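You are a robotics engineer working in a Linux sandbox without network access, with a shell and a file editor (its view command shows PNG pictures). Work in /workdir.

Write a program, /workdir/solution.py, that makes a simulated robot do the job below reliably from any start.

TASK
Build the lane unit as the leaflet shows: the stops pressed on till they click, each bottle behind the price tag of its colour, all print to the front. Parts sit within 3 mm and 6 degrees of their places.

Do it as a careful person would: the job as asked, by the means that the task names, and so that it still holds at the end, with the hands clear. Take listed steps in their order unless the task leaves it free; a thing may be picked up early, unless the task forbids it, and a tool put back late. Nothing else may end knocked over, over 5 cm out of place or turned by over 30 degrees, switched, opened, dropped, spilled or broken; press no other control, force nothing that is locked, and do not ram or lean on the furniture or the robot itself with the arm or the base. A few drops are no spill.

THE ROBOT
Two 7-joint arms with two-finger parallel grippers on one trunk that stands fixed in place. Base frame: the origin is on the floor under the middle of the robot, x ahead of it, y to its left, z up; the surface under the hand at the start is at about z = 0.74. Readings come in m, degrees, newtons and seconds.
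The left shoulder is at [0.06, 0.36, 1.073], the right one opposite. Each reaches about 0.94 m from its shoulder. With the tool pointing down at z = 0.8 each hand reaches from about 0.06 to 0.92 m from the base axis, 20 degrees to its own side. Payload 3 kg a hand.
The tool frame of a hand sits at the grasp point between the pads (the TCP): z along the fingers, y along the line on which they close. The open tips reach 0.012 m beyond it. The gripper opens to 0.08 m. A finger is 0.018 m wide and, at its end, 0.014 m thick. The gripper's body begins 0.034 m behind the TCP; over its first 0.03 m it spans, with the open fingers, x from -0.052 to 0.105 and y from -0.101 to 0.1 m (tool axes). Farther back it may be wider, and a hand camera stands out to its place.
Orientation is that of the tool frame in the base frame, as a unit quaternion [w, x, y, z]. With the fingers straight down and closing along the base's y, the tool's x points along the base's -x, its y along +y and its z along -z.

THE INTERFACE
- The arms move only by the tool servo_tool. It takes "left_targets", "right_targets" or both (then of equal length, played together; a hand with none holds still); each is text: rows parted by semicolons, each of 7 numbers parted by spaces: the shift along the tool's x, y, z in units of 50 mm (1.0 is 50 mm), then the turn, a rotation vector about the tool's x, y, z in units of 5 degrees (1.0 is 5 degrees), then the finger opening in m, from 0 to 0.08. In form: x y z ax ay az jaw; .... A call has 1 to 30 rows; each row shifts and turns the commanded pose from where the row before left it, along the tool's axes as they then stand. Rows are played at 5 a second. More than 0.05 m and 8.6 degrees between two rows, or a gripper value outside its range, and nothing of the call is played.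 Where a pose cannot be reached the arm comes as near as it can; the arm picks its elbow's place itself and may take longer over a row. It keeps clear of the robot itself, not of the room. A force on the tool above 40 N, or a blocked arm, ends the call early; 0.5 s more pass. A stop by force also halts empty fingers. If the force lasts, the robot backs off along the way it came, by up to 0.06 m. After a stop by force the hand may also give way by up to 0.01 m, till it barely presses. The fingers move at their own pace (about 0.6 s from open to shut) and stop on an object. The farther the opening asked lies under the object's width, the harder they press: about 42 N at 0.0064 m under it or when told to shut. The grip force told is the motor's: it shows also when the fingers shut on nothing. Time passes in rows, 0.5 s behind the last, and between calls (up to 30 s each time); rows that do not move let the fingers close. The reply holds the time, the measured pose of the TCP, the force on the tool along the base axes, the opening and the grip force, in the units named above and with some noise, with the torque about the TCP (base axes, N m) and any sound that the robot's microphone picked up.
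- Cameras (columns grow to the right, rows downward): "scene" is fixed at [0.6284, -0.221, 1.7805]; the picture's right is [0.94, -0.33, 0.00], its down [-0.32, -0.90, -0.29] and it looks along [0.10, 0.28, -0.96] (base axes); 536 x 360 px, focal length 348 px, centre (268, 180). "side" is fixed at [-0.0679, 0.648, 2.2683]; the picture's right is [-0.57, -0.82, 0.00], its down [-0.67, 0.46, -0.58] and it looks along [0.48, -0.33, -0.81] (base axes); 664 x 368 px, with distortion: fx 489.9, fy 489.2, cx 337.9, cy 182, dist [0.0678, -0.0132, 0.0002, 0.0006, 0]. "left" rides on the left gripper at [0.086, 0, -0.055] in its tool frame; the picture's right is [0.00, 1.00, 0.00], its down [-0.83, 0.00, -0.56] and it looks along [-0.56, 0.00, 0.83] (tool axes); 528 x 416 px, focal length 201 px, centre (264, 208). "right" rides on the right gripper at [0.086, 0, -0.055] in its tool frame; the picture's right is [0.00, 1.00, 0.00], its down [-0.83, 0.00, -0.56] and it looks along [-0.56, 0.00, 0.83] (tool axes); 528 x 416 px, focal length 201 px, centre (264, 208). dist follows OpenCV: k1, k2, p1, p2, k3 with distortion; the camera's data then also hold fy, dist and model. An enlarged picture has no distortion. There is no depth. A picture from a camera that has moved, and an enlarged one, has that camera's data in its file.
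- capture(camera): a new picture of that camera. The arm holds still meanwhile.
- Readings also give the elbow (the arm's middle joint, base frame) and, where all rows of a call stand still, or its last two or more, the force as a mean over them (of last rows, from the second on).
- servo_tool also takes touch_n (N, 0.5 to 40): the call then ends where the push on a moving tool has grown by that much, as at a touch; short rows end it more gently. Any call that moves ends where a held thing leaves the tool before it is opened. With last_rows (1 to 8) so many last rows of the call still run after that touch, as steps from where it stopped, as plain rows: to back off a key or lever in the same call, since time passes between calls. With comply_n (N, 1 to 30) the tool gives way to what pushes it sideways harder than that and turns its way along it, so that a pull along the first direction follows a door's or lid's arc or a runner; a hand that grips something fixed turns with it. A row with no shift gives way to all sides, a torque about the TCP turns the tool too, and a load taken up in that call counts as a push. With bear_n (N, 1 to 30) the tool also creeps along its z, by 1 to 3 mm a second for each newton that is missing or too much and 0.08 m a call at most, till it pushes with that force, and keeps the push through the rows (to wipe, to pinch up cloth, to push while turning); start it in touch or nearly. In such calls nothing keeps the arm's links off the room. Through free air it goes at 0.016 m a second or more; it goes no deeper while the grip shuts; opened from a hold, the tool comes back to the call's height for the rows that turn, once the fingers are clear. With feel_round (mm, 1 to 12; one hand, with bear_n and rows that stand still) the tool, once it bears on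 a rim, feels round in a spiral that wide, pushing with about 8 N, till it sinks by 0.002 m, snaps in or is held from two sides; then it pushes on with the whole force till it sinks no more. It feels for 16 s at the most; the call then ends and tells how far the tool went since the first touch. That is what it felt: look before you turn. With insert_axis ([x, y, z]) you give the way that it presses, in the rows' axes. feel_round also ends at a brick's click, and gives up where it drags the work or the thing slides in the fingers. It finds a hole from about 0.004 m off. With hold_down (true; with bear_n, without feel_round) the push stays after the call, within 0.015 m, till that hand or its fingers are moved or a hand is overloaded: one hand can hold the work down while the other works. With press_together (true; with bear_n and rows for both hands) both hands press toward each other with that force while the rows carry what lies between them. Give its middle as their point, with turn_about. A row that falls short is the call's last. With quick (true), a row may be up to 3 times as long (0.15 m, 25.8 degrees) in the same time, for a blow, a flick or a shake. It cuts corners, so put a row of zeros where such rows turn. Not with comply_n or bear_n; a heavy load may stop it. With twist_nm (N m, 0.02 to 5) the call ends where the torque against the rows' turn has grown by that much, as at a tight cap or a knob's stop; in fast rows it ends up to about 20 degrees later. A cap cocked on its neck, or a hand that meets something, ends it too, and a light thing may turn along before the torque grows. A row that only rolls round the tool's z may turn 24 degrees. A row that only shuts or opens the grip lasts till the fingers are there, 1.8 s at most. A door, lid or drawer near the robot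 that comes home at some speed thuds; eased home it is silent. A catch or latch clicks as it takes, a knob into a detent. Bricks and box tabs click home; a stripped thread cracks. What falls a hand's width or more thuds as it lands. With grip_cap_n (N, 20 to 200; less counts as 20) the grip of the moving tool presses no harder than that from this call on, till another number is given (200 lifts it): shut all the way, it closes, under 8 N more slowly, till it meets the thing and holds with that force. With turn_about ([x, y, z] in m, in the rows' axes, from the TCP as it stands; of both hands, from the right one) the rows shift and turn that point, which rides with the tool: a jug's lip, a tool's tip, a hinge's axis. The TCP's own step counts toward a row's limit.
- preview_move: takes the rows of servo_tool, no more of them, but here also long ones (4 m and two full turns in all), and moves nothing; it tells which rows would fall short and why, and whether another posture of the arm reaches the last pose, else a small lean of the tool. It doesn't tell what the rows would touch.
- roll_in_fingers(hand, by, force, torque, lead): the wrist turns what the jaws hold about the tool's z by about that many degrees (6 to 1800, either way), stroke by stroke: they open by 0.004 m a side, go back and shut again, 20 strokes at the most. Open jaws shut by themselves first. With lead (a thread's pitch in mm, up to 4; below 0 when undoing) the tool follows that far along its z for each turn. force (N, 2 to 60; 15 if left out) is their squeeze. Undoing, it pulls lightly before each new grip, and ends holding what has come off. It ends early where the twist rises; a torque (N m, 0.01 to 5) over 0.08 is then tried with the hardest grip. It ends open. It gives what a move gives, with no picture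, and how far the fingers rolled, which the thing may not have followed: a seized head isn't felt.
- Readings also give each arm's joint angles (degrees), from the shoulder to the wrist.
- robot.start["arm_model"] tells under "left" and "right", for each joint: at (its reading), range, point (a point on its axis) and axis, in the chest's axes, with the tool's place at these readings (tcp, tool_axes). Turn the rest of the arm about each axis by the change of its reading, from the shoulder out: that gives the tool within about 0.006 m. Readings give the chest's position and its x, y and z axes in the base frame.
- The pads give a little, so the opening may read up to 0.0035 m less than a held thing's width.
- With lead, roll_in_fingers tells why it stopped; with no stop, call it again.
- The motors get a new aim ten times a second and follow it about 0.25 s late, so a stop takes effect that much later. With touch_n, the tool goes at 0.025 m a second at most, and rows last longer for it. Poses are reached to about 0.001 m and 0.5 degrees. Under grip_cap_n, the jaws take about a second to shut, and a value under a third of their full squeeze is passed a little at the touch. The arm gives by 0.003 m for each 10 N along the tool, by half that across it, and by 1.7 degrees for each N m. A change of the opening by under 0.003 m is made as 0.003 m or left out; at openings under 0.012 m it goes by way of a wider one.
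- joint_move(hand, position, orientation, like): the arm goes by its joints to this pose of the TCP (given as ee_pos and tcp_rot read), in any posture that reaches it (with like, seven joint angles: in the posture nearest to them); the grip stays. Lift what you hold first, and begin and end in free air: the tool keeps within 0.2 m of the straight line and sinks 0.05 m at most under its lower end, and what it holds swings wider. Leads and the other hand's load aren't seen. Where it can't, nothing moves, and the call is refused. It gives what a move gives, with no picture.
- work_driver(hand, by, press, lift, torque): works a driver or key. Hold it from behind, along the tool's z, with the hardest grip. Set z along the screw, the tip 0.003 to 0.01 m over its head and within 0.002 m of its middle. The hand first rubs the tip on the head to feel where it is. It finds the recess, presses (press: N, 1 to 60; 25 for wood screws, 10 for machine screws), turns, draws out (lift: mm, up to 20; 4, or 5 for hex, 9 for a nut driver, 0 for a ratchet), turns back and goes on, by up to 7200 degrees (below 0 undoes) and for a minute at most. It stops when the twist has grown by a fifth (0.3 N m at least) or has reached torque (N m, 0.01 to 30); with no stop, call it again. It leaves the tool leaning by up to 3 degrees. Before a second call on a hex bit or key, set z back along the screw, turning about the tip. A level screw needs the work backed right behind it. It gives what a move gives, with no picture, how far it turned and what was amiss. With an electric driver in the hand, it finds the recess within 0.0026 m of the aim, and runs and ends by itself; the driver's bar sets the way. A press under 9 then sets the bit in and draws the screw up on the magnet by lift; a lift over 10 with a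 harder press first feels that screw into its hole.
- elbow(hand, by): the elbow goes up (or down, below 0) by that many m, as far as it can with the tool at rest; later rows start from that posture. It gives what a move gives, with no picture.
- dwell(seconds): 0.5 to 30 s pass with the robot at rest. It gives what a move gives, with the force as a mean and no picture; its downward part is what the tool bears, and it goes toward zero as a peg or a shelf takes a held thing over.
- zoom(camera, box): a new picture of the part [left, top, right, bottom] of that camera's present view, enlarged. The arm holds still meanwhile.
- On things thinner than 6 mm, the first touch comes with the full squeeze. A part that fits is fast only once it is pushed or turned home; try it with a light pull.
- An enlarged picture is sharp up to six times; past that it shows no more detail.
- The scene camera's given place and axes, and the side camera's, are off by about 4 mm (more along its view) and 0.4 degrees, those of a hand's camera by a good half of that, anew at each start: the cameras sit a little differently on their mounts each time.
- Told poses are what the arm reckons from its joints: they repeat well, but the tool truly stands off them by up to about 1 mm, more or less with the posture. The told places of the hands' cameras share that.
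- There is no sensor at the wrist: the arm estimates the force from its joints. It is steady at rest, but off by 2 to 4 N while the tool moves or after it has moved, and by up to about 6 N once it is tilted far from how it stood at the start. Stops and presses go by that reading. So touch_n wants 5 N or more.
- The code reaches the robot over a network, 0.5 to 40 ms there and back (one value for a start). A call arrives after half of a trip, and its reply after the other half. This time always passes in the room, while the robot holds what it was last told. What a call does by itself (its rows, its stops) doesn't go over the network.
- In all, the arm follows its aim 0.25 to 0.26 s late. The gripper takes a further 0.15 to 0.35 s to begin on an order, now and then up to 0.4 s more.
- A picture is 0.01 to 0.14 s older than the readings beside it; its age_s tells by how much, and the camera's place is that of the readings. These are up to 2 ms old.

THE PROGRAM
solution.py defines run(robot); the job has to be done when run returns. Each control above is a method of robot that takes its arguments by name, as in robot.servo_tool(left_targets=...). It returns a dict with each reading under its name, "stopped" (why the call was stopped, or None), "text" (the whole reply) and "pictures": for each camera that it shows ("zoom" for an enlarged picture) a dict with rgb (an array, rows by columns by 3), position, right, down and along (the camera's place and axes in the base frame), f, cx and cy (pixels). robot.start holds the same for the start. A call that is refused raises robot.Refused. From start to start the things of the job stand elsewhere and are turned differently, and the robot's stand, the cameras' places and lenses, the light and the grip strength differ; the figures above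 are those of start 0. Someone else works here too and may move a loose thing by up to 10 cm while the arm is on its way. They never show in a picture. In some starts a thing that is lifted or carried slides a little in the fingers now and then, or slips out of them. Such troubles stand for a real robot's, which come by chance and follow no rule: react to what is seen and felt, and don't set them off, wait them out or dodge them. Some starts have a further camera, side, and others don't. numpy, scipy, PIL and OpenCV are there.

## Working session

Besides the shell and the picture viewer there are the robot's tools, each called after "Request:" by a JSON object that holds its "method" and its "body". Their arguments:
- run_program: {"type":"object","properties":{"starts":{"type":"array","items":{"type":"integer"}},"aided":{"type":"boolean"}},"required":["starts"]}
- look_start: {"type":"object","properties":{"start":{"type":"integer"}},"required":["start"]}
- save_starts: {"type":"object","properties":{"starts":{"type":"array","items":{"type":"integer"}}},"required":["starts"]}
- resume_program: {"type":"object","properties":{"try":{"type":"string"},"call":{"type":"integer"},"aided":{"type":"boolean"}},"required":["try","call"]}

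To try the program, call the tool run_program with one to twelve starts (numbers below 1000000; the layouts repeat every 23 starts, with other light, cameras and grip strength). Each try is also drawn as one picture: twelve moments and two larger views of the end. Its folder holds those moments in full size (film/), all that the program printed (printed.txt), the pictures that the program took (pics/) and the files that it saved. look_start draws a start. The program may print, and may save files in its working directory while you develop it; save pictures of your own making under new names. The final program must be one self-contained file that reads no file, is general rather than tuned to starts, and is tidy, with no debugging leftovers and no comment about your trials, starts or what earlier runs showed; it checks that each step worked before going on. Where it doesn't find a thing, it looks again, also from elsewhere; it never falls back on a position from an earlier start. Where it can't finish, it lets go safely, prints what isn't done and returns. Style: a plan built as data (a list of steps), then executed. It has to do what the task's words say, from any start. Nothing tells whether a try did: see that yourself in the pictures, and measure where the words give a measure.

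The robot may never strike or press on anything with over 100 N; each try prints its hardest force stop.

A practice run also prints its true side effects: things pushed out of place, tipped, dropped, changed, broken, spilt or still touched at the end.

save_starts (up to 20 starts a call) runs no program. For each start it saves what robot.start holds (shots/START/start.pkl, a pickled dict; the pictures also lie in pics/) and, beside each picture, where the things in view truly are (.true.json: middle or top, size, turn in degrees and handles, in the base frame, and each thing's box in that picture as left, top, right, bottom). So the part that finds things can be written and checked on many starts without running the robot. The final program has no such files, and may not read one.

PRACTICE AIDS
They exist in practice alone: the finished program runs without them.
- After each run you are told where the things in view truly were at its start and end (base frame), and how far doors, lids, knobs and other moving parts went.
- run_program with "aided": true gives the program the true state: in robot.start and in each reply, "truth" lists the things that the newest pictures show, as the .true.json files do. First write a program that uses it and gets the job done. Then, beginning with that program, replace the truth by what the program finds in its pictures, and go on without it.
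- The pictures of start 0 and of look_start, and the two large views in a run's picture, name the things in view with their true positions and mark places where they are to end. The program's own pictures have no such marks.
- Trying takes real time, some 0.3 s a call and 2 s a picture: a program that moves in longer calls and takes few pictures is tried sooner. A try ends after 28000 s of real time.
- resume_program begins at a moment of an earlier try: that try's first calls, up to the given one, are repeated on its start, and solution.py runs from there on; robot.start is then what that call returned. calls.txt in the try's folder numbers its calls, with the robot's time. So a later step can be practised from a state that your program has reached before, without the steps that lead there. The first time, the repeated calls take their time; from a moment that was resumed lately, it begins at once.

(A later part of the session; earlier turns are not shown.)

Request:
{"method": "run_program", "body": {"starts": [118,119,120,122,123,124,125,126,127,128,129,130]}}

```text
start 118: the program ran to its end; ended at 768 s after 529 calls; force stops 0; side effects: none; picture: runs/039_start118/film.png
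truly, at the start (base frame, m): lane divider middle [0.665, 0.437, 0.77], turned -90.0 degrees; lane divider middle [0.665, 0.392, 0.77], turned -90.0 degrees; lane divider middle [0.665, 0.347, 0.77], turned -90.0 degrees; lane divider middle [0.665, 0.302, 0.77], turned -90.0 degrees; front fence middle [0.802, 0.38, 0.764], turned -90.0 degrees; back board middle [0.868, 0.38, 0.821], turned -90.0 degrees; price tag middle [0.745, -0.26, 0.763], turned -90.0 degrees; small shampoo bottle middle [0.871, -0.19, 0.791], turned -72.0 degrees; price tag middle [0.745, -0.11, 0.763], turned -90.0 degrees; small conditioner bottle middle [0.843, -0.301, 0.791], turned -110.0 degrees; price tag middle [0.745, -0.185, 0.763], turned -90.0 degrees; small conditioner bottle middle [0.824, -0.082, 0.791], turned 0.0 degrees; lane stop middle [0.644, -0.012, 0.77], turned -81.0 degrees; lane stop middle [0.577, -0.103, 0.77], turned -99.0 degrees; lane stop middle [0.621, -0.296, 0.77], turned -86.0 degrees
truly, at the end (base frame, m): lane divider middle [0.778, 0.015, 0.778], turned -90.0 degrees; lane divider middle [0.777, 0.127, 0.778], turned -89.0 degrees; lane divider middle [0.778, 0.183, 0.778], turned -89.0 degrees; lane divider middle [0.778, 0.071, 0.778], turned -90.0 degrees; front fence middle [0.724, 0.099, 0.772], turned -90.0 degrees; back board middle [0.832, 0.1, 0.829], turned -90.0 degrees; price tag middle [0.698, 0.155, 0.771], turned -90.0 degrees; small shampoo bottle middle [0.744, 0.154, 0.805], turned -91.0 degrees; price tag middle [0.698, 0.099, 0.771], turned -90.0 degrees; small conditioner bottle middle [0.744, 0.098, 0.805], turned -91.0 degrees; price tag middle [0.698, 0.043, 0.771], turned -90.0 degrees; small conditioner bottle middle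 [0.743, 0.043, 0.805], turned -90.0 degrees; lane stop middle [0.773, 0.155, 0.784], turned -90.0 degrees; lane stop middle [0.773, 0.043, 0.784], turned -90.0 degrees; lane stop middle [0.773, 0.099, 0.784], turned -90.0 degrees
The lane unit is built.

start 119: the program ran to its end; ended at 900 s after 606 calls; force stops 0; side effects: none; picture: runs/039_start119/film.png
truly, at the start (base frame, m): lane divider middle [0.665, 0.338, 0.77], turned -90.0 degrees; lane divider middle [0.665, 0.293, 0.77], turned -90.0 degrees; lane divider middle [0.665, 0.247, 0.77], turned -90.0 degrees; lane divider middle [0.665, 0.202, 0.77], turned -90.0 degrees; front fence middle [0.802, 0.28, 0.764], turned -90.0 degrees; back board middle [0.868, 0.28, 0.821], turned -90.0 degrees; price tag middle [0.745, -0.36, 0.763], turned -90.0 degrees; small shampoo bottle middle [0.95, -0.259, 0.791], turned -66.0 degrees; price tag middle [0.745, -0.21, 0.763], turned -90.0 degrees; small conditioner bottle middle [0.813, -0.379, 0.791], turned -74.0 degrees; price tag middle [0.745, -0.285, 0.763], turned -90.0 degrees; small conditioner bottle middle [0.808, -0.159, 0.791], turned -46.0 degrees; lane stop middle [0.633, -0.199, 0.77], turned -101.0 degrees; lane stop middle [0.634, -0.289, 0.755], turned -125.0 degrees; lane stop middle [0.655, -0.388, 0.77], turned -38.0 degrees; lane unit base middle [0.765, 0.0, 0.755], turned -90.0 degrees
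truly, at the end (base frame, m): lane divider middle [0.778, 0.084, 0.778], turned -90.0 degrees; lane divider middle [0.778, -0.084, 0.778], turned -90.0 degrees; lane divider middle [0.778, 0.028, 0.778], turned -90.0 degrees; lane divider middle [0.778, -0.028, 0.778], turned -90.0 degrees; front fence middle [0.724, 0.0, 0.772], turned -90.0 degrees; back board middle [0.832, 0.001, 0.829], turned -90.0 degrees; price tag middle [0.698, 0.056, 0.771], turned -90.0 degrees; small shampoo bottle middle [0.744, 0.056, 0.805], turned -90.0 degrees; price tag middle [0.698, 0.0, 0.771], turned -90.0 degrees; small conditioner bottle middle [0.743, 0.0, 0.805], turned -90.0 degrees; price tag middle [0.698, -0.056, 0.771], turned -90.0 degrees; small conditioner bottle middle [0.744, -0.057, 0.805], turned -91.0 degrees; lane stop middle [0.774, -0.056, 0.784], turned -90.0 degrees; lane stop middle [0.773, 0.056, 0.784], turned -91.0 degrees; lane stop middle [0.773, 0.0, 0.784], turned -91.0 degrees
middle right divider: the part does not sit in its place
The lane unit is built.

start 120: the program ran to its end; ended at 935 s after 622 calls; force stops 0; side effects: none; picture: runs/039_start120/film.png
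truly, at the start (base frame, m): lane divider middle [0.665, 0.387, 0.77], turned -90.0 degrees; lane divider middle [0.665, 0.342, 0.77], turned -90.0 degrees; lane divider middle [0.665, 0.297, 0.77], turned -90.0 degrees; lane divider middle [0.665, 0.252, 0.77], turned -90.0 degrees; front fence middle [0.802, 0.33, 0.764], turned -90.0 degrees; back board middle [0.868, 0.33, 0.821], turned -90.0 degrees; price tag middle [0.745, -0.31, 0.763], turned -90.0 degrees; small shampoo bottle middle [0.797, -0.238, 0.791], turned -72.0 degrees; price tag middle [0.745, -0.16, 0.763], turned -90.0 degrees; small conditioner bottle middle [0.867, -0.284, 0.791], turned -126.0 degrees; price tag middle [0.745, -0.235, 0.763], turned -90.0 degrees; small conditioner bottle middle [0.823, -0.147, 0.791], turned -55.0 degrees; lane stop middle [0.615, -0.031, 0.755], turned -95.0 degrees; lane stop middle [0.635, -0.192, 0.755], turned 154.0 degrees; lane stop middle [0.583, -0.273, 0.77], turned -77.0 degrees; lane unit base middle [0.765, 0.05, 0.755], turned -90.0 degrees
truly, at the end (base frame, m): lane divider middle [0.775, 0.075, 0.778], turned -89.0 degrees; lane divider middle [0.774, 0.131, 0.778], turned -89.0 degrees; lane divider middle [0.777, -0.037, 0.778], turned -89.0 degrees; lane divider middle [0.775, 0.019, 0.778], turned -89.0 degrees; front fence middle [0.721, 0.047, 0.772], turned -89.0 degrees; back board middle [0.829, 0.048, 0.829], turned -89.0 degrees; price tag middle [0.694, 0.102, 0.771], turned -89.0 degrees; small shampoo bottle middle [0.74, 0.102, 0.805], turned -89.0 degrees; price tag middle [0.695, 0.045, 0.771], turned -90.0 degrees; small conditioner bottle middle [0.741, 0.047, 0.805], turned -90.0 degrees; price tag middle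 [0.696, -0.01, 0.771], turned -89.0 degrees; small conditioner bottle middle [0.742, -0.009, 0.805], turned -90.0 degrees; lane stop middle [0.77, 0.103, 0.784], turned -89.0 degrees; lane stop middle [0.771, 0.047, 0.784], turned -89.0 degrees; lane stop middle [0.772, -0.009, 0.784], turned -89.0 degrees
The lane unit is built.

start 122: the program ran to its end; ended at 919 s after 591 calls; force stops 0; side effects: none; picture: runs/039_start122/film.png
truly, at the start (base frame, m): lane divider middle [0.665, 0.387, 0.77], turned -90.0 degrees; lane divider middle [0.665, 0.342, 0.77], turned -90.0 degrees; lane divider middle [0.665, 0.297, 0.77], turned -90.0 degrees; lane divider middle [0.665, 0.252, 0.77], turned -90.0 degrees; front fence middle [0.802, 0.33, 0.764], turned -90.0 degrees; back board middle [0.868, 0.33, 0.821], turned -90.0 degrees; price tag middle [0.745, -0.31, 0.763], turned -90.0 degrees; small shampoo bottle middle [0.859, -0.247, 0.791], turned -114.0 degrees; price tag middle [0.745, -0.16, 0.763], turned -90.0 degrees; small conditioner bottle middle [0.909, -0.341, 0.791], turned -132.0 degrees; price tag middle [0.745, -0.235, 0.763], turned -90.0 degrees; small conditioner bottle middle [0.903, -0.114, 0.791], turned -51.0 degrees; lane stop middle [0.623, -0.168, 0.77], turned -103.0 degrees; lane stop middle [0.656, -0.238, 0.77], turned -122.0 degrees; lane stop middle [0.63, -0.317, 0.755], turned 35.0 degrees; lane unit base middle [0.765, 0.05, 0.755], turned -90.0 degrees
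truly, at the end (base frame, m): lane divider middle [0.774, 0.076, 0.778], turned -89.0 degrees; lane divider middle [0.773, 0.132, 0.778], turned -89.0 degrees; lane divider middle [0.777, -0.036, 0.778], turned -88.0 degrees; lane divider middle [0.776, 0.02, 0.778], turned -89.0 degrees; front fence middle [0.721, 0.047, 0.772], turned -89.0 degrees; back board middle [0.829, 0.049, 0.829], turned -89.0 degrees; price tag middle [0.693, 0.102, 0.771], turned -90.0 degrees; small shampoo bottle middle [0.739, 0.103, 0.805], turned -89.0 degrees; price tag middle [0.694, 0.046, 0.771], turned -89.0 degrees; small conditioner bottle middle [0.742, 0.048, 0.805], turned -89.0 degrees; price tag middle [0.696, -0.01, 0.771], turned -89.0 degrees; small conditioner bottle middle [0.743, -0.008, 0.805], turned -90.0 degrees; lane stop middle [0.772, -0.008, 0.784], turned -89.0 degrees; lane stop middle [0.77, 0.048, 0.784], turned -89.0 degrees; lane stop middle [0.769, 0.104, 0.784], turned -89.0 degrees
The lane unit is built.

start 123: the program ran to its end; ended at 821 s after 569 calls; force stops 0; side effects: none; picture: runs/039_start123/film.png
truly, at the start (base frame, m): lane divider middle [0.665, 0.338, 0.77], turned -90.0 degrees; lane divider middle [0.665, 0.293, 0.77], turned -90.0 degrees; lane divider middle [0.665, 0.247, 0.77], turned -90.0 degrees; lane divider middle [0.665, 0.202, 0.77], turned -90.0 degrees; front fence middle [0.802, 0.28, 0.764], turned -90.0 degrees; back board middle [0.868, 0.28, 0.821], turned -90.0 degrees; price tag middle [0.745, -0.36, 0.763], turned -90.0 degrees; small shampoo bottle middle [0.819, -0.306, 0.791], turned -54.0 degrees; price tag middle [0.745, -0.21, 0.763], turned -90.0 degrees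; small conditioner bottle middle [0.879, -0.325, 0.791], turned 43.0 degrees; price tag middle [0.745, -0.285, 0.763], turned -90.0 degrees; small conditioner bottle middle [0.848, -0.181, 0.791], turned -66.0 degrees; lane stop middle [0.656, -0.165, 0.77], turned -47.0 degrees; lane stop middle [0.592, -0.217, 0.77], turned -104.0 degrees; lane stop middle [0.664, -0.334, 0.77], turned -33.0 degrees; lane unit base middle [0.765, 0.0, 0.755], turned -90.0 degrees
truly, at the end (base frame, m): lane divider middle [0.778, 0.084, 0.778], turned -90.0 degrees; lane divider middle [0.778, -0.084, 0.778], turned -90.0 degrees; lane divider middle [0.778, 0.028, 0.778], turned -90.0 degrees; lane divider middle [0.778, -0.028, 0.778], turned -90.0 degrees; front fence middle [0.724, 0.0, 0.772], turned -90.0 degrees; back board middle [0.832, 0.0, 0.829], turned -90.0 degrees; price tag middle [0.697, 0.056, 0.771], turned -90.0 degrees; small shampoo bottle middle [0.744, 0.056, 0.805], turned -90.0 degrees; price tag middle [0.698, 0.0, 0.771], turned -90.0 degrees; small conditioner bottle middle [0.744, 0.002, 0.805], turned -89.0 degrees; price tag middle [0.698, -0.056, 0.771], turned -90.0 degrees; small conditioner bottle middle [0.743, -0.057, 0.805], turned -91.0 degrees; lane stop middle [0.774, -0.056, 0.784], turned -90.0 degrees; lane stop middle [0.773, 0.0, 0.784], turned -91.0 degrees; lane stop middle [0.773, 0.056, 0.784], turned -90.0 degrees
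The lane unit is built.

start 124: the program ran to its end; ended at 956 s after 629 calls; force stops 0; side effects: none; picture: runs/039_start124/film.png
truly, at the start (base frame, m): lane divider middle [0.665, 0.287, 0.77], turned -90.0 degrees; lane divider middle [0.665, 0.242, 0.77], turned -90.0 degrees; lane divider middle [0.665, 0.197, 0.77], turned -90.0 degrees; lane divider middle [0.665, 0.152, 0.77], turned -90.0 degrees; front fence middle [0.802, 0.23, 0.764], turned -90.0 degrees; back board middle [0.868, 0.23, 0.821], turned -90.0 degrees; price tag middle [0.745, -0.41, 0.763], turned -90.0 degrees; small shampoo bottle middle [0.896, -0.322, 0.791], turned -41.0 degrees; price tag middle [0.745, -0.26, 0.763], turned -90.0 degrees; small conditioner bottle middle [0.96, -0.357, 0.791], turned -94.0 degrees; price tag middle [0.745, -0.335, 0.763], turned -90.0 degrees; small conditioner bottle middle [0.849, -0.233, 0.791], turned -76.0 degrees; lane stop middle [0.609, -0.207, 0.77], turned -95.0 degrees; lane stop middle [0.67, -0.313, 0.755], turned -123.0 degrees; lane stop middle [0.588, -0.433, 0.77], turned -79.0 degrees; lane unit base middle [0.765, -0.05, 0.755], turned -90.0 degrees
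truly, at the end (base frame, m): lane divider middle [0.778, -0.078, 0.778], turned -90.0 degrees; lane divider middle [0.778, 0.034, 0.778], turned -90.0 degrees; lane divider middle [0.778, -0.133, 0.778], turned -90.0 degrees; lane divider middle [0.778, -0.022, 0.778], turned -90.0 degrees; front fence middle [0.723, -0.05, 0.772], turned -90.0 degrees; back board middle [0.832, -0.049, 0.829], turned -90.0 degrees; price tag middle [0.698, 0.006, 0.771], turned -90.0 degrees; small shampoo bottle middle [0.744, 0.006, 0.805], turned -90.0 degrees; price tag middle [0.698, -0.05, 0.771], turned -90.0 degrees; small conditioner bottle middle [0.743, -0.049, 0.805], turned -93.0 degrees; price tag middle [0.698, -0.106, 0.771], turned -90.0 degrees; small conditioner bottle middle [0.745, -0.106, 0.805], turned -90.0 degrees; lane stop middle [0.773, 0.006, 0.784], turned -90.0 degrees; lane stop middle [0.773, -0.05, 0.784], turned -90.0 degrees; lane stop middle [0.774, -0.106, 0.784], turned -90.0 degrees
green bottle: the part slipped out of the fingers
The lane unit is built.

start 125: the program ran to its end; ended at 801 s after 536 calls; force stops 0; side effects: none; picture: runs/039_start125/film.png
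truly, at the start (base frame, m): lane divider middle [0.665, 0.387, 0.77], turned -90.0 degrees; lane divider middle [0.665, 0.342, 0.77], turned -90.0 degrees; lane divider middle [0.665, 0.297, 0.77], turned -90.0 degrees; lane divider middle [0.665, 0.252, 0.77], turned -90.0 degrees; front fence middle [0.802, 0.33, 0.764], turned -90.0 degrees; back board middle [0.868, 0.33, 0.821], turned -90.0 degrees; price tag middle [0.745, -0.31, 0.763], turned -90.0 degrees; small shampoo bottle middle [0.818, -0.266, 0.791], turned -45.0 degrees; price tag middle [0.745, -0.16, 0.763], turned -90.0 degrees; small conditioner bottle middle [0.905, -0.341, 0.791], turned 142.0 degrees; price tag middle [0.745, -0.235, 0.763], turned -90.0 degrees; small conditioner bottle middle [0.817, -0.117, 0.791], turned 11.0 degrees; lane stop middle [0.605, -0.039, 0.77], turned -42.0 degrees; lane stop middle [0.659, -0.116, 0.77], turned -115.0 degrees; lane stop middle [0.599, -0.193, 0.77], turned -51.0 degrees; lane unit base middle [0.765, 0.05, 0.755], turned -90.0 degrees
truly, at the end (base frame, m): lane divider middle [0.776, 0.077, 0.778], turned -89.0 degrees; lane divider middle [0.775, 0.133, 0.778], turned -89.0 degrees; lane divider middle [0.778, -0.035, 0.778], turned -89.0 degrees; lane divider middle [0.777, 0.021, 0.778], turned -89.0 degrees; front fence middle [0.723, 0.048, 0.772], turned -89.0 degrees; back board middle [0.831, 0.05, 0.829], turned -89.0 degrees; price tag middle [0.695, 0.103, 0.771], turned -89.0 degrees; small shampoo bottle middle [0.742, 0.104, 0.805], turned -89.0 degrees; price tag middle [0.697, 0.047, 0.771], turned -89.0 degrees; small conditioner bottle middle [0.743, 0.048, 0.805], turned -88.0 degrees; price tag middle [0.698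, -0.009, 0.771], turned -89.0 degrees; small conditioner bottle middle [0.743, -0.007, 0.805], turned -89.0 degrees; lane stop middle [0.773, -0.008, 0.784], turned -89.0 degrees; lane stop middle [0.771, 0.104, 0.784], turned -88.0 degrees; lane stop middle [0.772, 0.048, 0.784], turned -89.0 degrees
The lane unit is built.

start 126: the program ran to its end; ended at 1180 s after 738 calls; force stops 0; side effects: none; picture: runs/039_start126/film.png
truly, at the start (base frame, m): lane divider middle [0.665, 0.387, 0.77], turned -90.0 degrees; lane divider middle [0.665, 0.342, 0.77], turned -90.0 degrees; lane divider middle [0.665, 0.297, 0.77], turned -90.0 degrees; lane divider middle [0.665, 0.252, 0.77], turned -90.0 degrees; front fence middle [0.802, 0.33, 0.764], turned -90.0 degrees; back board middle [0.868, 0.33, 0.821], turned -90.0 degrees; price tag middle [0.745, -0.31, 0.763], turned -90.0 degrees; small shampoo bottle middle [0.812, -0.235, 0.791], turned -53.0 degrees; price tag middle [0.745, -0.16, 0.763], turned -90.0 degrees; small conditioner bottle middle [0.834, -0.31, 0.791], turned -171.0 degrees; price tag middle [0.745, -0.235, 0.763], turned -90.0 degrees; small conditioner bottle middle [0.859, -0.121, 0.791], turned -98.0 degrees; lane stop middle [0.693, -0.174, 0.77], turned -71.0 degrees; lane stop middle [0.681, -0.295, 0.77], turned -97.0 degrees; lane stop middle [0.607, -0.219, 0.755], turned -172.0 degrees; lane unit base middle [0.765, 0.05, 0.755], turned -90.0 degrees
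truly, at the end (base frame, m): lane divider middle [0.777, 0.078, 0.778], turned -90.0 degrees; lane divider middle [0.778, 0.133, 0.778], turned -90.0 degrees; lane divider middle [0.778, -0.034, 0.778], turned -90.0 degrees; lane divider middle [0.777, 0.022, 0.778], turned -90.0 degrees; front fence middle [0.722, 0.049, 0.772], turned -90.0 degrees; back board middle [0.83, 0.05, 0.829], turned -90.0 degrees; price tag middle [0.697, 0.105, 0.771], turned -90.0 degrees; small shampoo bottle middle [0.743, 0.105, 0.805], turned -90.0 degrees; price tag middle [0.697, 0.05, 0.771], turned -90.0 degrees; small conditioner bottle middle [0.744, 0.049, 0.805], turned -90.0 degrees; price tag middle [0.697, -0.006, 0.771], turned -90.0 degrees; small conditioner bottle middle [0.744, -0.004, 0.805], turned -92.0 degrees; lane stop middle [0.773, -0.006, 0.784], turned -90.0 degrees; lane stop middle [0.773, 0.05, 0.784], turned -90.0 degrees; lane stop middle [0.773, 0.106, 0.784], turned -90.0 degrees
The lane unit is built.

start 127: the program ran to its end; ended at 946 s after 649 calls; force stops 0; side effects: none; picture: runs/039_start127/film.png
truly, at the start (base frame, m): lane divider middle [0.665, 0.337, 0.77], turned -90.0 degrees; lane divider middle [0.665, 0.292, 0.77], turned -90.0 degrees; lane divider middle [0.665, 0.247, 0.77], turned -90.0 degrees; lane divider middle [0.665, 0.202, 0.77], turned -90.0 degrees; front fence middle [0.802, 0.28, 0.764], turned -90.0 degrees; back board middle [0.868, 0.28, 0.821], turned -90.0 degrees; price tag middle [0.745, -0.36, 0.763], turned -90.0 degrees; small shampoo bottle middle [0.843, -0.3, 0.791], turned -97.0 degrees; price tag middle [0.745, -0.21, 0.763], turned -90.0 degrees;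 small conditioner bottle middle [0.93, -0.38, 0.791], turned -120.0 degrees; price tag middle [0.745, -0.285, 0.763], turned -90.0 degrees; small conditioner bottle middle [0.859, -0.187, 0.791], turned 82.0 degrees; lane stop middle [0.667, -0.178, 0.77], turned -57.0 degrees; lane stop middle [0.65, -0.251, 0.77], turned -84.0 degrees; lane stop middle [0.64, -0.345, 0.755], turned -146.0 degrees; lane unit base middle [0.765, 0.0, 0.755], turned -90.0 degrees
truly, at the end (base frame, m): lane divider middle [0.778, 0.084, 0.778], turned -90.0 degrees; lane divider middle [0.778, -0.084, 0.778], turned -90.0 degrees; lane divider middle [0.778, 0.028, 0.778], turned -90.0 degrees; lane divider middle [0.778, -0.028, 0.778], turned -90.0 degrees; front fence middle [0.724, 0.0, 0.772], turned -90.0 degrees; back board middle [0.832, -0.001, 0.829], turned -90.0 degrees; price tag middle [0.698, 0.056, 0.771], turned -90.0 degrees; small shampoo bottle middle [0.745, 0.055, 0.805], turned -91.0 degrees; price tag middle [0.698, 0.0, 0.771], turned -90.0 degrees; small conditioner bottle middle [0.744, 0.001, 0.805], turned -92.0 degrees; price tag middle [0.698, -0.056, 0.771], turned -90.0 degrees; small conditioner bottle middle [0.744, -0.055, 0.805], turned -92.0 degrees; lane stop middle [0.773, 0.0, 0.784], turned -91.0 degrees; lane stop middle [0.773, -0.056, 0.784], turned -90.0 degrees; lane stop middle [0.773, 0.056, 0.784], turned -91.0 degrees
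The lane unit is built.

start 128: the program ran to its end; ended at 1535 s after 835 calls; force stops 0; side effects: none; picture: runs/039_start128/film.png
truly, at the start (base frame, m): lane divider middle [0.665, 0.387, 0.77], turned -90.0 degrees; lane divider middle [0.665, 0.342, 0.77], turned -90.0 degrees; lane divider middle [0.665, 0.297, 0.77], turned -90.0 degrees; lane divider middle [0.665, 0.252, 0.77], turned -90.0 degrees; front fence middle [0.802, 0.33, 0.764], turned -90.0 degrees; back board middle [0.868, 0.33, 0.821], turned -90.0 degrees; price tag middle [0.745, -0.31, 0.763], turned -90.0 degrees; small shampoo bottle middle [0.935, -0.203, 0.791], turned -65.0 degrees; price tag middle [0.745, -0.16, 0.763], turned -90.0 degrees; small conditioner bottle middle [0.808, -0.306, 0.791], turned -132.0 degrees; price tag middle [0.745, -0.235, 0.763], turned -90.0 degrees; small conditioner bottle middle [0.832, -0.106, 0.791], turned -115.0 degrees; lane stop middle [0.603, -0.083, 0.755], turned -43.0 degrees; lane stop middle [0.629, -0.211, 0.77], turned -100.0 degrees; lane stop middle [0.634, -0.313, 0.755], turned -170.0 degrees; lane unit base middle [0.765, 0.05, 0.755], turned -90.0 degrees
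truly, at the end (base frame, m): lane divider middle [0.778, 0.077, 0.778], turned -90.0 degrees; lane divider middle [0.778, 0.134, 0.778], turned -90.0 degrees; lane divider middle [0.778, -0.035, 0.778], turned -90.0 degrees; lane divider middle [0.778, 0.021, 0.778], turned -90.0 degrees; front fence middle [0.724, 0.049, 0.772], turned -90.0 degrees; back board middle [0.832, 0.049, 0.829], turned -90.0 degrees; price tag middle [0.698, 0.105, 0.771], turned -90.0 degrees; small shampoo bottle middle [0.744, 0.106, 0.805], turned -91.0 degrees; price tag middle [0.698, 0.049, 0.771], turned -90.0 degrees; small conditioner bottle middle [0.744, 0.05, 0.805], turned -91.0 degrees; price tag middle [0.698, -0.006, 0.771], turned -90.0 degrees; small conditioner bottle middle [0.743, -0.007, 0.805], turned -91.0 degrees; lane stop middle [0.773, 0.106, 0.784], turned -89.0 degrees; lane stop middle [0.773, 0.049, 0.784], turned -89.0 degrees; lane stop middle [0.773, -0.006, 0.784], turned -90.0 degrees
right stop: the part slipped out of the fingers
left stop: the part slipped out of the fingers
left stop: the part slipped out of the fingers
left stop: the fingers do not get hold of the part
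The lane unit is built.

start 129: the program ran to its end; ended at 885 s after 628 calls; force stops 0; side effects: none; picture: runs/039_start129/film.png
truly, at the start (base frame, m): lane divider middle [0.665, 0.387, 0.77], turned -90.0 degrees; lane divider middle [0.665, 0.342, 0.77], turned -90.0 degrees; lane divider middle [0.665, 0.297, 0.77], turned -90.0 degrees; lane divider middle [0.665, 0.252, 0.77], turned -90.0 degrees; front fence middle [0.802, 0.33, 0.764], turned -90.0 degrees; back board middle [0.868, 0.33, 0.821], turned -90.0 degrees; price tag middle [0.745, -0.31, 0.763], turned -90.0 degrees; small shampoo bottle middle [0.941, -0.152, 0.791], turned 48.0 degrees; price tag middle [0.745, -0.16, 0.763], turned -90.0 degrees; small conditioner bottle middle [0.844, -0.234, 0.791], turned -118.0 degrees; price tag middle [0.745, -0.235, 0.763], turned -90.0 degrees; small conditioner bottle middle [0.793, -0.211, 0.791], turned -87.0 degrees; lane stop middle [0.592, -0.116, 0.77], turned -52.0 degrees; lane stop middle [0.69, -0.128, 0.77], turned -88.0 degrees; lane stop middle [0.599, -0.237, 0.77], turned -91.0 degrees; lane unit base middle [0.765, 0.05, 0.755], turned -90.0 degrees
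truly, at the end (base frame, m): lane divider middle [0.777, 0.078, 0.778], turned -90.0 degrees; lane divider middle [0.777, 0.134, 0.778], turned -90.0 degrees; lane divider middle [0.776, -0.034, 0.778], turned -90.0 degrees; lane divider middle [0.777, 0.022, 0.778], turned -90.0 degrees; front fence middle [0.723, 0.049, 0.772], turned -90.0 degrees; back board middle [0.831, 0.049, 0.829], turned -90.0 degrees; price tag middle [0.697, 0.106, 0.771], turned -90.0 degrees; small shampoo bottle middle [0.744, 0.107, 0.805], turned -90.0 degrees; price tag middle [0.697, 0.05, 0.771], turned -90.0 degrees; small conditioner bottle middle [0.744, 0.05, 0.805], turned -90.0 degrees; price tag middle [0.697, -0.007, 0.771], turned -90.0 degrees; small conditioner bottle middle [0.744, -0.006, 0.805], turned -91.0 degrees; lane stop middle [0.772, -0.006, 0.784], turned -91.0 degrees; lane stop middle [0.772, 0.106, 0.784], turned -90.0 degrees; lane stop middle [0.772, 0.05, 0.784], turned -91.0 degrees
The lane unit is built.

start 130: the program ran to its end; ended at 884 s after 595 calls; force stops 0; side effects: none; picture: runs/039_start130/film.png
truly, at the start (base frame, m): lane divider middle [0.665, 0.338, 0.77], turned -90.0 degrees; lane divider middle [0.665, 0.293, 0.77], turned -90.0 degrees; lane divider middle [0.665, 0.247, 0.77], turned -90.0 degrees; lane divider middle [0.665, 0.202, 0.77], turned -90.0 degrees; front fence middle [0.802, 0.28, 0.764], turned -90.0 degrees; back board middle [0.868, 0.28, 0.821], turned -90.0 degrees; price tag middle [0.745, -0.36, 0.763], turned -90.0 degrees; small shampoo bottle middle [0.932, -0.266, 0.791], turned -69.0 degrees; price tag middle [0.745, -0.21, 0.763], turned -90.0 degrees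; small conditioner bottle middle [0.955, -0.354, 0.791], turned -52.0 degrees; price tag middle [0.745, -0.285, 0.763], turned -90.0 degrees; small conditioner bottle middle [0.814, -0.226, 0.791], turned -85.0 degrees; lane stop middle [0.616, -0.161, 0.77], turned -94.0 degrees; lane stop middle [0.679, -0.225, 0.77], turned -63.0 degrees; lane stop middle [0.598, -0.24, 0.755], turned -148.0 degrees; lane unit base middle [0.765, 0.0, 0.755], turned -90.0 degrees
truly, at the end (base frame, m): lane divider middle [0.778, 0.084, 0.778], turned -90.0 degrees; lane divider middle [0.778, -0.084, 0.778], turned -90.0 degrees; lane divider middle [0.778, 0.028, 0.778], turned -90.0 degrees; lane divider middle [0.778, -0.028, 0.778], turned -90.0 degrees; front fence middle [0.724, 0.0, 0.772], turned -90.0 degrees; back board middle [0.832, 0.0, 0.829], turned -90.0 degrees; price tag middle [0.698, 0.056, 0.771], turned -90.0 degrees; small shampoo bottle middle [0.744, 0.056, 0.805], turned -91.0 degrees; price tag middle [0.698, 0.0, 0.771], turned -90.0 degrees; small conditioner bottle middle [0.744, 0.0, 0.805], turned -90.0 degrees; price tag middle [0.698, -0.056, 0.771], turned -90.0 degrees; small conditioner bottle middle [0.743, -0.056, 0.805], turned -91.0 degrees; lane stop middle [0.774, 0.056, 0.784], turned -90.0 degrees; lane stop middle [0.774, -0.056, 0.784], turned -91.0 degrees; lane stop middle [0.774, 0.0, 0.784], turned -91.0 degrees
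middle stop: the part slipped out of the fingers
The lane unit is built.
```

View /workdir/runs/039_start122/film.png

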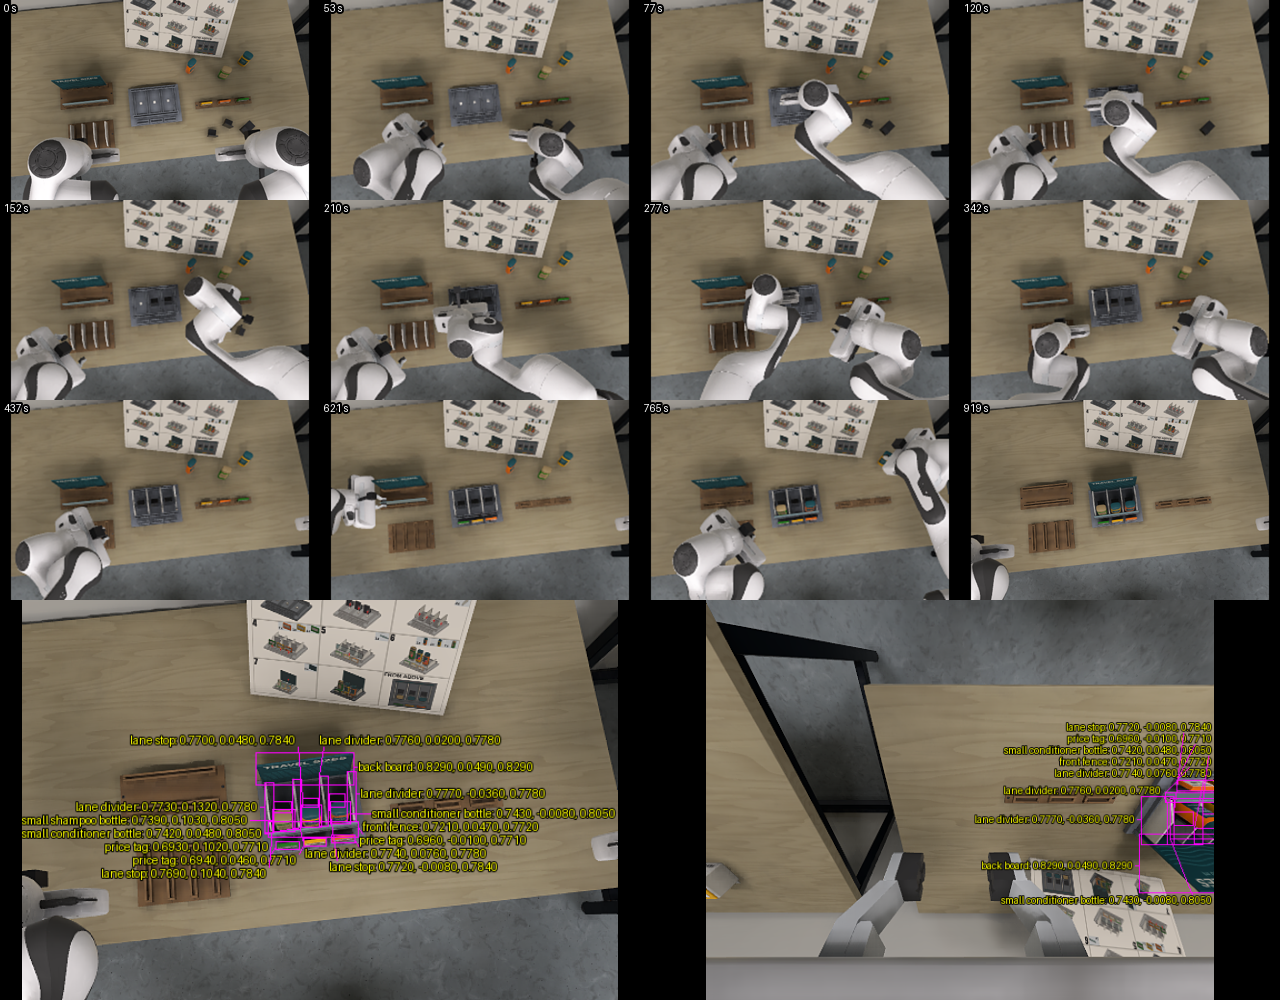

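```bash
cd /workdir && ls runs/039_start122 runs/039_start122/film && ls runs/039_start122/pics | wc -l && ls runs/039_start122/pics | tail -12 && ls dev src && wc -l src/*
```

```text
runs/039_start122:
calls.txt
film
film.png
pics
printed.txt
solution.py

runs/039_start122/film:
00_0s.png
01_53s.png
02_77s.png
03_120s.png
04_152s.png
05_210s.png
06_277s.png
07_342s.png
08_437s.png
09_621s.png
10_765s.png
11_919s.png
228
621_zoom.json
621_zoom.png
622_zoom.json
622_zoom.png
624_zoom.json
624_zoom.png
625_zoom.json
625_zoom.png
629_zoom.json
629_zoom.png
634_zoom.json
634_zoom.png
dev:
base.py
build.py
cases.pkl
drops.py
drops_stop.py
final_v1.py
fuzz.py
hooks.py
lg
mont.py
offline.py
only_board.py
pfit.py
plan_test.py
prog.py
resume.py
src_c4
state.py
sum
tools.py

src:
a_geom.py
b_parts.py
c_vision.py
d_scene.py
e_arm.py
f_plan.py
g_cell.py
h_steps.py
   202 src/a_geom.py
   203 src/b_parts.py
   341 src/c_vision.py
   283 src/d_scene.py
   196 src/e_arm.py
   404 src/f_plan.py
   458 src/g_cell.py
    79 src/h_steps.py
  2166 total
```

```bash
cd /workdir && cat src/g_cell.py
```

```text
# ---------------------------------------------------------------- handling

SIDES = ((10, 170), (50, 200), (-15, 300), (80, 120), (20, 420))      # azimuths and distances from the middle


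def around(point, reach):
    return point + reach * np.vstack([np.eye(3), -np.eye(3)]) * [1, 1, 0.4]


@dataclass
class Entry:
    """How a held part stands to its place on the base."""
    arm: Arm
    base: Thing
    seat: np.ndarray
    slant: np.ndarray = field(default_factory=lambda: np.eye(4))

    def tip(self, degrees, inset):
        """Makes a long part go in with the corner on the hand's side first, this far from the end of its slot."""
        side = np.sign(inv(self.arm.grip)[1, 3] + 10 * self.arm.side)
        corner = side * self.arm.load.shape.high[1] * Y
        self.slant = shift(-side * inset * Y) @ turn_about(corner, -side * degrees * X)

    def tool(self, height):
        return raised(self.base.pose @ self.seat, height) @ self.slant @ inv(self.arm.grip)

    def offsets(self):
        corners = self.arm.load.shape.corners
        return apply(inv(self.base.pose @ self.seat) @ self.arm.load.pose - self.slant, corners[corners[:, 2] < 1])

    def height(self):
        return self.offsets()[:, 2].max()

    def stray(self):
        return np.abs(self.offsets()[:, :2]).max()


class Cell:
    """Both arms at work on the scene."""

    def __init__(self, robot):
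        self.arms = left, right = Arm(robot, "left"), Arm(robot, "right")
        left.other, right.other = right, left
        self.scene = Scene()
        self.planner = Planner(self.scene, self.arms)
        self.seen = set()        # the parts that have had a close look since the fingers last reached for one

    def park(self, arm):
        """Moves a hand aside, by its joints if they are wound or allow no straight way."""
        try:
            if not arm.at(arm.aside):
                arm.follow(self.planner.way(arm, arm.aside))
            if not arm.wound:
                return
        except Blocked:
            arm.feel(self.planner.aloft(arm, arm.pose, max(arm.pose[2, 3], arm.aside[2, 3])), 15)
        if arm.pose[2, 3] > TABLE + 220:
            arm.swing(arm.aside)

    def go(self, arm, goal):
        """Moves a hand over everything on the table; if need be, the other one makes way and its own arm unwinds."""
        hindrances = [arm.other] * (not arm.other.load)
        hindrances.insert(0 if arm.wound else 1, arm)
        while not arm.at(goal):
            try:
                return arm.follow(self.planner.way(arm, goal))
            except Blocked:
                if not hindrances:
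                    raise
                self.park(hindrances.pop(0))

    def go_to_work(self, arm, goal):
        """The same, with room left in the joints for the moves that follow."""
        if not arm.wound:
            self.go(arm, goal)
        if arm.wound:
            self.park(arm)
            self.go(arm, goal)

    def look_from(self, arm, pose, points=None):
        """A list with the picture from there; empty if the hand cannot get there."""
        try:
            self.go(arm, pose)
        except Blocked:
            return []
        return [arm.look(points)]

    def overview(self, arm):
        """Calibrates an arm's camera over the table and takes its first picture."""
        arm.jaw = 80
        home = shift(680, arm.side * 235, TABLE + 310) @ DOWN
        for lean in (0, 20, -15):
            arm.follow([raised(arm.pose, max(0, home[2, 3] - arm.pose[2, 3])), home @ turn(Y, lean)])
            arm.set_jaw(80)
            if arm.calibrate():
                break
        picture = arm.look()
        spots = grid(200, 10) + [770, home[1, 3], TABLE]
        arm.table_tone = np.median(tones(picture.sample(picture.rgb, spots[picture.shows(spots)])), axis=0)
        picture.table_tone = arm.table_tone
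        self.scene.find_top(picture)
        return picture

    def wide_views(self, azimuth, across):
        """A picture from each free hand, of its own side of the table."""
        return [picture for arm in self.arms if not arm.load for picture in self.look_from(
            arm, viewing(np.array([760, arm.side * across, TABLE]), -arm.side * azimuth, 50, 400))]

    def close_views(self, target, reach, azimuths=(-50, 50, 0)):
        """Pictures of one place from several sides."""
        lookouts = filter(None, (self.planner.lookout(target, azimuth) for azimuth in azimuths))
        return [picture for arm, pose in lookouts for picture in self.look_from(arm, pose, around(target, reach))]

    def survey(self):
        pictures = [self.overview(arm) for arm in self.arms] + self.wide_views(55, 230)
        self.find_base(pictures)
        self.scene.find_leaflet(pictures)
        self.look_for(self.scene.parts, pictures)
        self.scene.note_racks()

    def look_for(self, things, pictures=(), least=0.0):
        """Finds these things in the pictures at hand, or else in new ones from other sides."""
        pictures = list(pictures)
        for side in (None, *SIDES):
            if side:
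                pictures = pictures[-2:] + self.wide_views(*side)
            for thing in things:
                if pictures and (thing.pose is None or not thing.faced and thing.was is None):
                    if self.scene.find(thing, pictures) < least:
                        thing.pose = None
            if all(thing.pose is not None and (thing.faced or thing.was is not None) for thing in things):
                return

    def find_base(self, pictures=()):
        self.scene.base.lose()
        self.look_for([self.scene.base], pictures, 0.4)
        if self.scene.base.pose is None:
            raise Trouble("the base is nowhere to be seen")

    def find_again(self, thing, place):
        """Looks for a lost part where it was and then all over the table, till a close look bears it out."""
        scene, pictures = self.scene, []
        hints = near_places(place) if thing.was is not None and distance(thing.was, place) < 120 else []
        for count, side in enumerate(SIDES if thing.was is None else (None, *SIDES)):
            if side is None:
                pictures = self.close_views(np.append(thing.was[:2, 3], TABLE + 20), 170)
            else:
                pictures = pictures[-2:] + self.wide_views(*side)
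            share = scene.find(thing, pictures, hints) if pictures else 0.0
            if share and (side or share < 0.65 or not (thing.resting and thing.faced)):
                close = self.close_views(thing.middle, thing.shape.extent + 30, (20, -70, 70))
                share = scene.find(thing, close, hints) if close else share
            if share > 0.5 - 0.025 * count:
                return self.seen.add(thing)
            thing.pose = None
        raise Trouble("the part is nowhere to be seen")

    def goal(self, kind, seat):
        return Stand(self.scene.base.pose @ seat, (20, 12) if kind is BOARD else (8, 5))

    def watch(self, move, tool):
        target = self.scene.base.pose[:3, 3] * 0.4 + move.end.pose[:3, 3] * 0.6 + 25 * Z
        return self.planner.post(move.arm.other, target, tool, move.grasp.width + 8)

    def reach_for(self, thing, move):
        """Brings a hand over a part and looks; gives the move made to fit, or None if the part is not as expected."""
        scene, arm, tool, before = self.scene, move.arm, move.start.tool(move.grasp.pose), thing.pose
        post = self.watch(move, move.end.pose @ move.grasp.pose) if move.final else arm.other.aside
        self.go(arm.other, post if arm.side * (tool - post)[1, 3] > 280 else arm.other.aside)
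        arm.jaw = move.start.rooms[move.grasp][1]
        above = shift(45 * approach(tool)) @ tool
        above = self.planner.aloft(arm, above, max(above[2, 3], TABLE + 130))
        back = shift(-70 * tool[:3, 2] * [1, 1, 0]) @ above
        if tool[2, 2] < -0.8 or arm.strain(back) == np.inf or gap(hand_shape(arm.jaw), back, scene.obstacles()) < 15:
            back = above
        self.go_to_work(arm, back)
        near = [part for part in scene.known(thing) if part.loose and distance(part.pose, before) < 200] + [thing]
        near, pictures = [part for part in near if part not in self.seen], [arm.look()]
        self.seen.update(near)
        for part in near:
            (scene.check if part is thing else scene.glance)(part, pictures)
        if any(part.pose is None for part in near):
            return None
        if distance(thing.pose, before) > 10 or angle(thing.pose, before) > 15:
            return None
        self.go(arm, above)
        ends = [None if move.passed else move.end]
        fitted = next(self.planner.moves(thing, ends, self.planner.source(thing)["starts"], [arm], [move.grasp]), None)
        return fitted and replace(move, start=fitted.start)

    @staticmethod
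    def close_on(arm, thing, grasp, tool, side):
        """Comes to a grasp from this side and shuts the fingers; backs off if they do not hold the part."""
        before, opening, arm.clicked = shift(45 * side) @ tool, arm.jaw, False
        arm.follow([before], 15)
        arm.settle(before, 1.5)
        met = arm.feel(tool @ shift(0, 0, 3 * grasp.shallow), 7)
        if not met or grasp.shallow and distance(arm.pose, tool) < 4:
            if not grasp.shallow:
                arm.settle(tool, 0.7, tries=3)
            arm.set_jaw(0)
            if max(grasp.width - 4, 2) < arm.opening < grasp.width + 2.5:
                arm.load, arm.grip, arm.width = thing, inv(grasp.pose), grasp.width
                return
            arm.set_jaw(opening)
        arm.follow([before], 15)
        raise Blocked("the fingers do not get hold of the part")

    def take(self, thing, move, seat):
        """Grasps a part and lifts it; a stop that has fallen onto its post is pressed on there."""
        arm, tool = move.arm, move.start.tool(move.grasp.pose)
        arm.jaw = opening = move.start.rooms[move.grasp][1]
        self.close_on(arm, thing, move.grasp, tool, approach(tool))
        if thing.kind is STOP and move.final and distance(thing.pose, move.end.pose) < 4:
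            if self.press_on(arm, Entry(arm, self.scene.base, seat)):
                thing.seat = seat
                return self.let_go(move)
        thing.sunk = 0.0
        lifted = raised(arm.pose, 20 + max(thing.kind.rack, 0 if thing.resting else thing.kind.rim, -arm.height))
        if arm.feel(lifted, 18) and arm.feel(lifted, 12):
            arm.release(opening)
            thing.lose()
            raise Blocked("the part is stuck")

    def balance(self, arm, board, opening):
        """The board stands free only if it is let go quite upright, so the fingers right it till it stays."""
        seat, place = board.seat, arm.pose
        for _ in range(8):
            arm.release(arm.width + 3)
            arm.rest(2)
            arm.set_jaw(opening)
            arm.rest()
            pictures, freedoms = self.look_at_base(arm, board)
            if not freedoms or self.scene.sits(board, pictures) or board.pose is None:
                return
            fault, back = inv(self.scene.base.pose @ seat) @ board.pose, self.scene.base.pose[:3, 0]
            board.seat = seat
            if np.abs(fault[:3, 3]).max() > 3 or angle(fault, np.eye(4)) > 5:
                return
            place = shift(-0.7 * np.sign(fault[0, 2]) * back) @ place
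            arm.settle(place, 0.2, lambda: abs((arm.pose - place)[:3, 3] @ back), gain=1.0)
            arm.set_jaw(0)
        arm.set_jaw(opening)

    def let_go(self, move):
        arm, opening = move.arm, move.end.rooms[move.grasp][1]
        if arm.load.kind is BOARD and move.final:
            self.balance(arm, arm.load, opening)
        else:
            arm.release(opening)
        clear = shift(25 * approach(arm.pose)) @ arm.pose
        arm.follow([clear, self.planner.aloft(arm, clear, arm.pose[2, 3] + 70)], 15)

    def set_down(self, thing, move):
        arm, tool = move.arm, move.end.pose @ move.grasp.pose
        self.go(arm, raised(tool, 30))
        arm.feel(raised(tool, -5), 7)
        self.let_go(move)
        thing.pose = laid_flat(thing.shape, thing.pose)

    def drag(self, thing, move):
        """Bears on a part with the finger tips and draws it along; it has to be looked for afterwards."""
        arm, tool = move.arm, move.start.tool(move.grasp.pose)
        arm.jaw, others = 0, self.scene.obstacles(thing)
        arm.follow([raised(tool, 15)], 15)
        if arm.feel(raised(tool, -20), 6):
            legs = round(distance(move.start.pose, move.end.pose) / 15)
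            leg = shift((move.end.pose - move.start.pose)[:3, 3] / legs)
            for _ in range(legs):
                rows = np.vstack([np.zeros((2, 6)), arm.rows([arm.pose, leg @ arm.pose], 5)])
                if (gap(hand_shape(0), leg @ arm.pose, others) < 1.5
                        or arm.play(rows, bear_n=6, insert_axis=list(-arm.pose[2, :3]))):
                    break
        thing.pose = shift(0.7 * (arm.pose - tool)[:3, 3] * [1, 1, 0]) @ thing.pose
        thing.lose()
        arm.follow([self.planner.aloft(arm, arm.pose, arm.pose[2, 3] + 70)], 15)

    def hand_over(self, thing, move):
        giver, taker, grasp = move.arm, move.arm.other, move.passed
        self.go(giver, move.end.pose @ move.grasp.pose)
        taker.jaw = grasp.width + 14
        self.go_to_work(taker, thing.pose @ grasp.pose @ shift(0, 0, -90))
        giver.rest()
        self.scene.in_hand(thing, [arm.look(around(thing.middle, thing.shape.extent + 20)) for arm in (giver, taker)])
        giver.grip, tool = inv(giver.pose) @ thing.pose, thing.pose @ grasp.pose
        if angle(tool, taker.pose) < 30 and hands_part(thing.kind, Grasp(inv(giver.grip), giver.width), grasp, 3):
            self.close_on(taker, thing, grasp, tool, -tool[:3, 2])
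            giver.release(giver.width + 14)
            giver.follow([giver.pose @ shift(0, 0, -90)], 15)
            self.go(giver, giver.aside)

    def look_at_base(self, arm, thing):
        """A picture from each hand of a part at the base, and the freedoms of the base and the cameras in them."""
        under = np.vstack([thing.corners * [1, 1, 0] + [dx, dy, TABLE] for dx, dy in product((-55, 55), repeat=2)])
        pictures = [arm.look(np.vstack([thing.corners, under])),
                    arm.other.look(np.vstack([thing.corners, self.scene.base.corners]))]
        if arm.load:
            thing.pose = arm.pose @ arm.grip
        return pictures, self.scene.register(pictures)

    def measure(self, arm):
        """Finds how the held part and the base stand to each other; tells whether the base is still there."""
        arm.rest()
        pictures, freedoms = self.look_at_base(arm, arm.load)
        if freedoms:
            self.scene.in_hand(arm.load, pictures, freedoms)
            arm.grip = inv(arm.pose) @ arm.load.pose
        return bool(freedoms)

    def build_in(self, thing, move, seat):
        """Lines a held part up with its place and lowers it home; leaves off if the grasp no longer suits."""
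        arm, rim, entry = move.arm, thing.kind.rim, Entry(move.arm, self.scene.base, seat)
        post = self.watch(move, entry.tool(0))
        for attempt in range(5):
            if thing.kind is BOARD:
                entry.tip(6, 4)
            if not attempt:
                self.go_to_work(arm, entry.tool(rim + 35))
                self.go(arm.other, post)
                if arm.feel(entry.tool(rim + 10), 8):
                    arm.follow([raised(arm.pose, 8)])
            if not self.measure(arm):
                arm.follow([self.planner.aloft(arm, arm.pose, arm.pose[2, 3] + 90)], 15)
                return self.find_base()
            if distance(inv(arm.grip), move.grasp.pose) > 5 or angle(inv(arm.grip), move.grasp.pose) > 5:
                return arm.follow([raised(arm.pose, 20)], 15)
            near = entry.stray() < 2.5
            arm.follow([entry.tool(max(entry.height(), rim + 6))], 15)
            if arm.feel(entry.tool(rim + 3), 8) or not near:
                continue
            arm.settle(entry.tool(rim + 3), 0.3, entry.stray, 8)
            if self.lower(arm, entry):
                thing.seat = seat
                return self.let_go(move)
            arm.feel(raised(arm.pose, rim + 10 - entry.offsets()[:, 2].min()), 18)
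        raise Blocked("the part does not go into its place")

    def lower(self, arm, entry):
        """Lowers a part that is lined up, and presses a stop on; tells whether it went home."""
        kind = arm.load.kind
        arm.feel(entry.tool(-5), 6)
        smooth = entry.height() < 2.5
        if entry.height() > 5:
            arm.play(np.zeros((5, 6)), bear_n=8, feel_round=3, insert_axis=list(-arm.pose[2, :3]))
            arm.follow([entry.tool(entry.height())], 15)
            arm.feel(entry.tool(-5), 6)
        if kind is BOARD:
            return entry.height() < 5 and self.level(arm, entry)
        if kind is STOP:
            return self.press_on(arm, entry)
        return smooth or entry.height() < 6 and self.measure(arm) and entry.height() < 2.5

    @staticmethod
    def press_on(arm, entry):
        """Presses a stop on till it clicks; one that stays silent is fast only if it bears a light pull."""
        for force in (26, 33):
            if entry.height() < 7 and not arm.clicked:
                arm.press(force)
        pressed = arm.pose
        if arm.clicked or entry.height() > 4 or not arm.feel(raised(pressed, 8), 8):
            return arm.clicked
        arm.follow([pressed], 15)
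        return True

    def level(self, arm, entry):
        """Draws the board's first corner to the end of the slot and lets the other one down after it."""
        for degrees, inset, height in ((2.6, -1, 10), (0, -1, 9), (0, 0, -5)):
            entry.tip(degrees, inset)
            if arm.feel(entry.tool(height), 7) and height > 0:
                return False
        if entry.height() > 5 or not self.measure(arm) or entry.height() > 2.5:
            return False
        arm.settle(entry.tool(entry.height()), 0.8, tries=3)
        return True

    def confirm(self, arm, thing):
        """Looks whether a part that was just let go sits in its place."""
        pictures, freedoms = self.look_at_base(arm, thing)
        if freedoms and not self.scene.sits(thing, pictures):
            raise Trouble("the part does not sit in its place")

    def install(self, thing, seat):
        """Brings a part to its place on the base, by as many grasps as that takes."""
        for _ in range(10):
            for other in self.scene.parts:
                if other is not thing and other.pose is None and other.was is not None:
                    with suppress(Trouble):
                        self.find_again(other, self.scene.base.pose @ seat)
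            if thing.pose is None:
                self.find_again(thing, self.scene.base.pose @ seat)
            goal, held = self.goal(thing.kind, seat), any(arm.load is thing for arm in self.arms)
            move = self.planner.route(thing, goal)
            if thing.kind is not STOP and not held and in_place(thing, goal.pose, UPRIGHT if move else SLOT_LEAN):
                thing.seat = seat
                return
            if move is None:
                if not held:
                    self.make_room(thing)
                    thing.lose()
                raise Trouble("no grasp suits the part")
            try:
                self.carry_out(thing, move, seat)
            except Blocked:
                self.planner.spurned.append((thing, move.arm, move.grasp))
                raise
            if thing.seat is not None:
                return self.confirm(move.arm, thing)
        raise Trouble("the part cannot be brought to its place")

    def make_room(self, thing):
        """Sets aside a loose neighbour that may keep the fingers from a part."""
        for other in self.scene.known(thing):
            if other.loose and clearance(other.shape, other.pose, bodies([thing]), 40) < 40:
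                move = self.planner.anywhere(other, self.planner.source(other))
                if move:
                    return self.carry_out(other, move, None)

    def carry_out(self, thing, move, seat):
        if move.start:
            move = self.reach_for(thing, move)
            if move is None:
                return
            self.seen.clear()
            if not move.grasp.width:
                return self.drag(thing, move)
            self.take(thing, move, seat)
        if thing.seat is not None:
            return
        if move.final:
            self.build_in(thing, move, seat)
        elif move.passed:
            self.hand_over(thing, move)
        else:
            self.set_down(thing, move)

    def inspect(self, lean):
        """Looks the unit over from both sides; parts that are out of place become loose again."""
        scene = self.scene
        pictures = self.close_views(scene.base.middle + 65 * Z, 190, (-45, 45))
        if pictures and scene.register(pictures):
            for part in scene.parts:
                if part.seat is not None:
                    scene.sits(part, pictures, lean)

    def back_off(self, keep=None):
        """Lifts the hands clear after a trouble and puts a held part on the table, unless it is to be kept."""
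        for arm in self.arms:
            if arm.pose[2, 3] < TABLE + 110:
                arm.feel(self.planner.aloft(arm, arm.pose, arm.pose[2, 3] + 60 - min(arm.height, 0)), 15)
            move = arm.load not in (None, keep) and self.planner.anywhere(arm.load, self.planner.source(arm.load))
            if move:
                self.set_down(arm.load, move)

    def withdraw(self):
        for arm in self.arms:
            self.go(arm, arm.aside)
```

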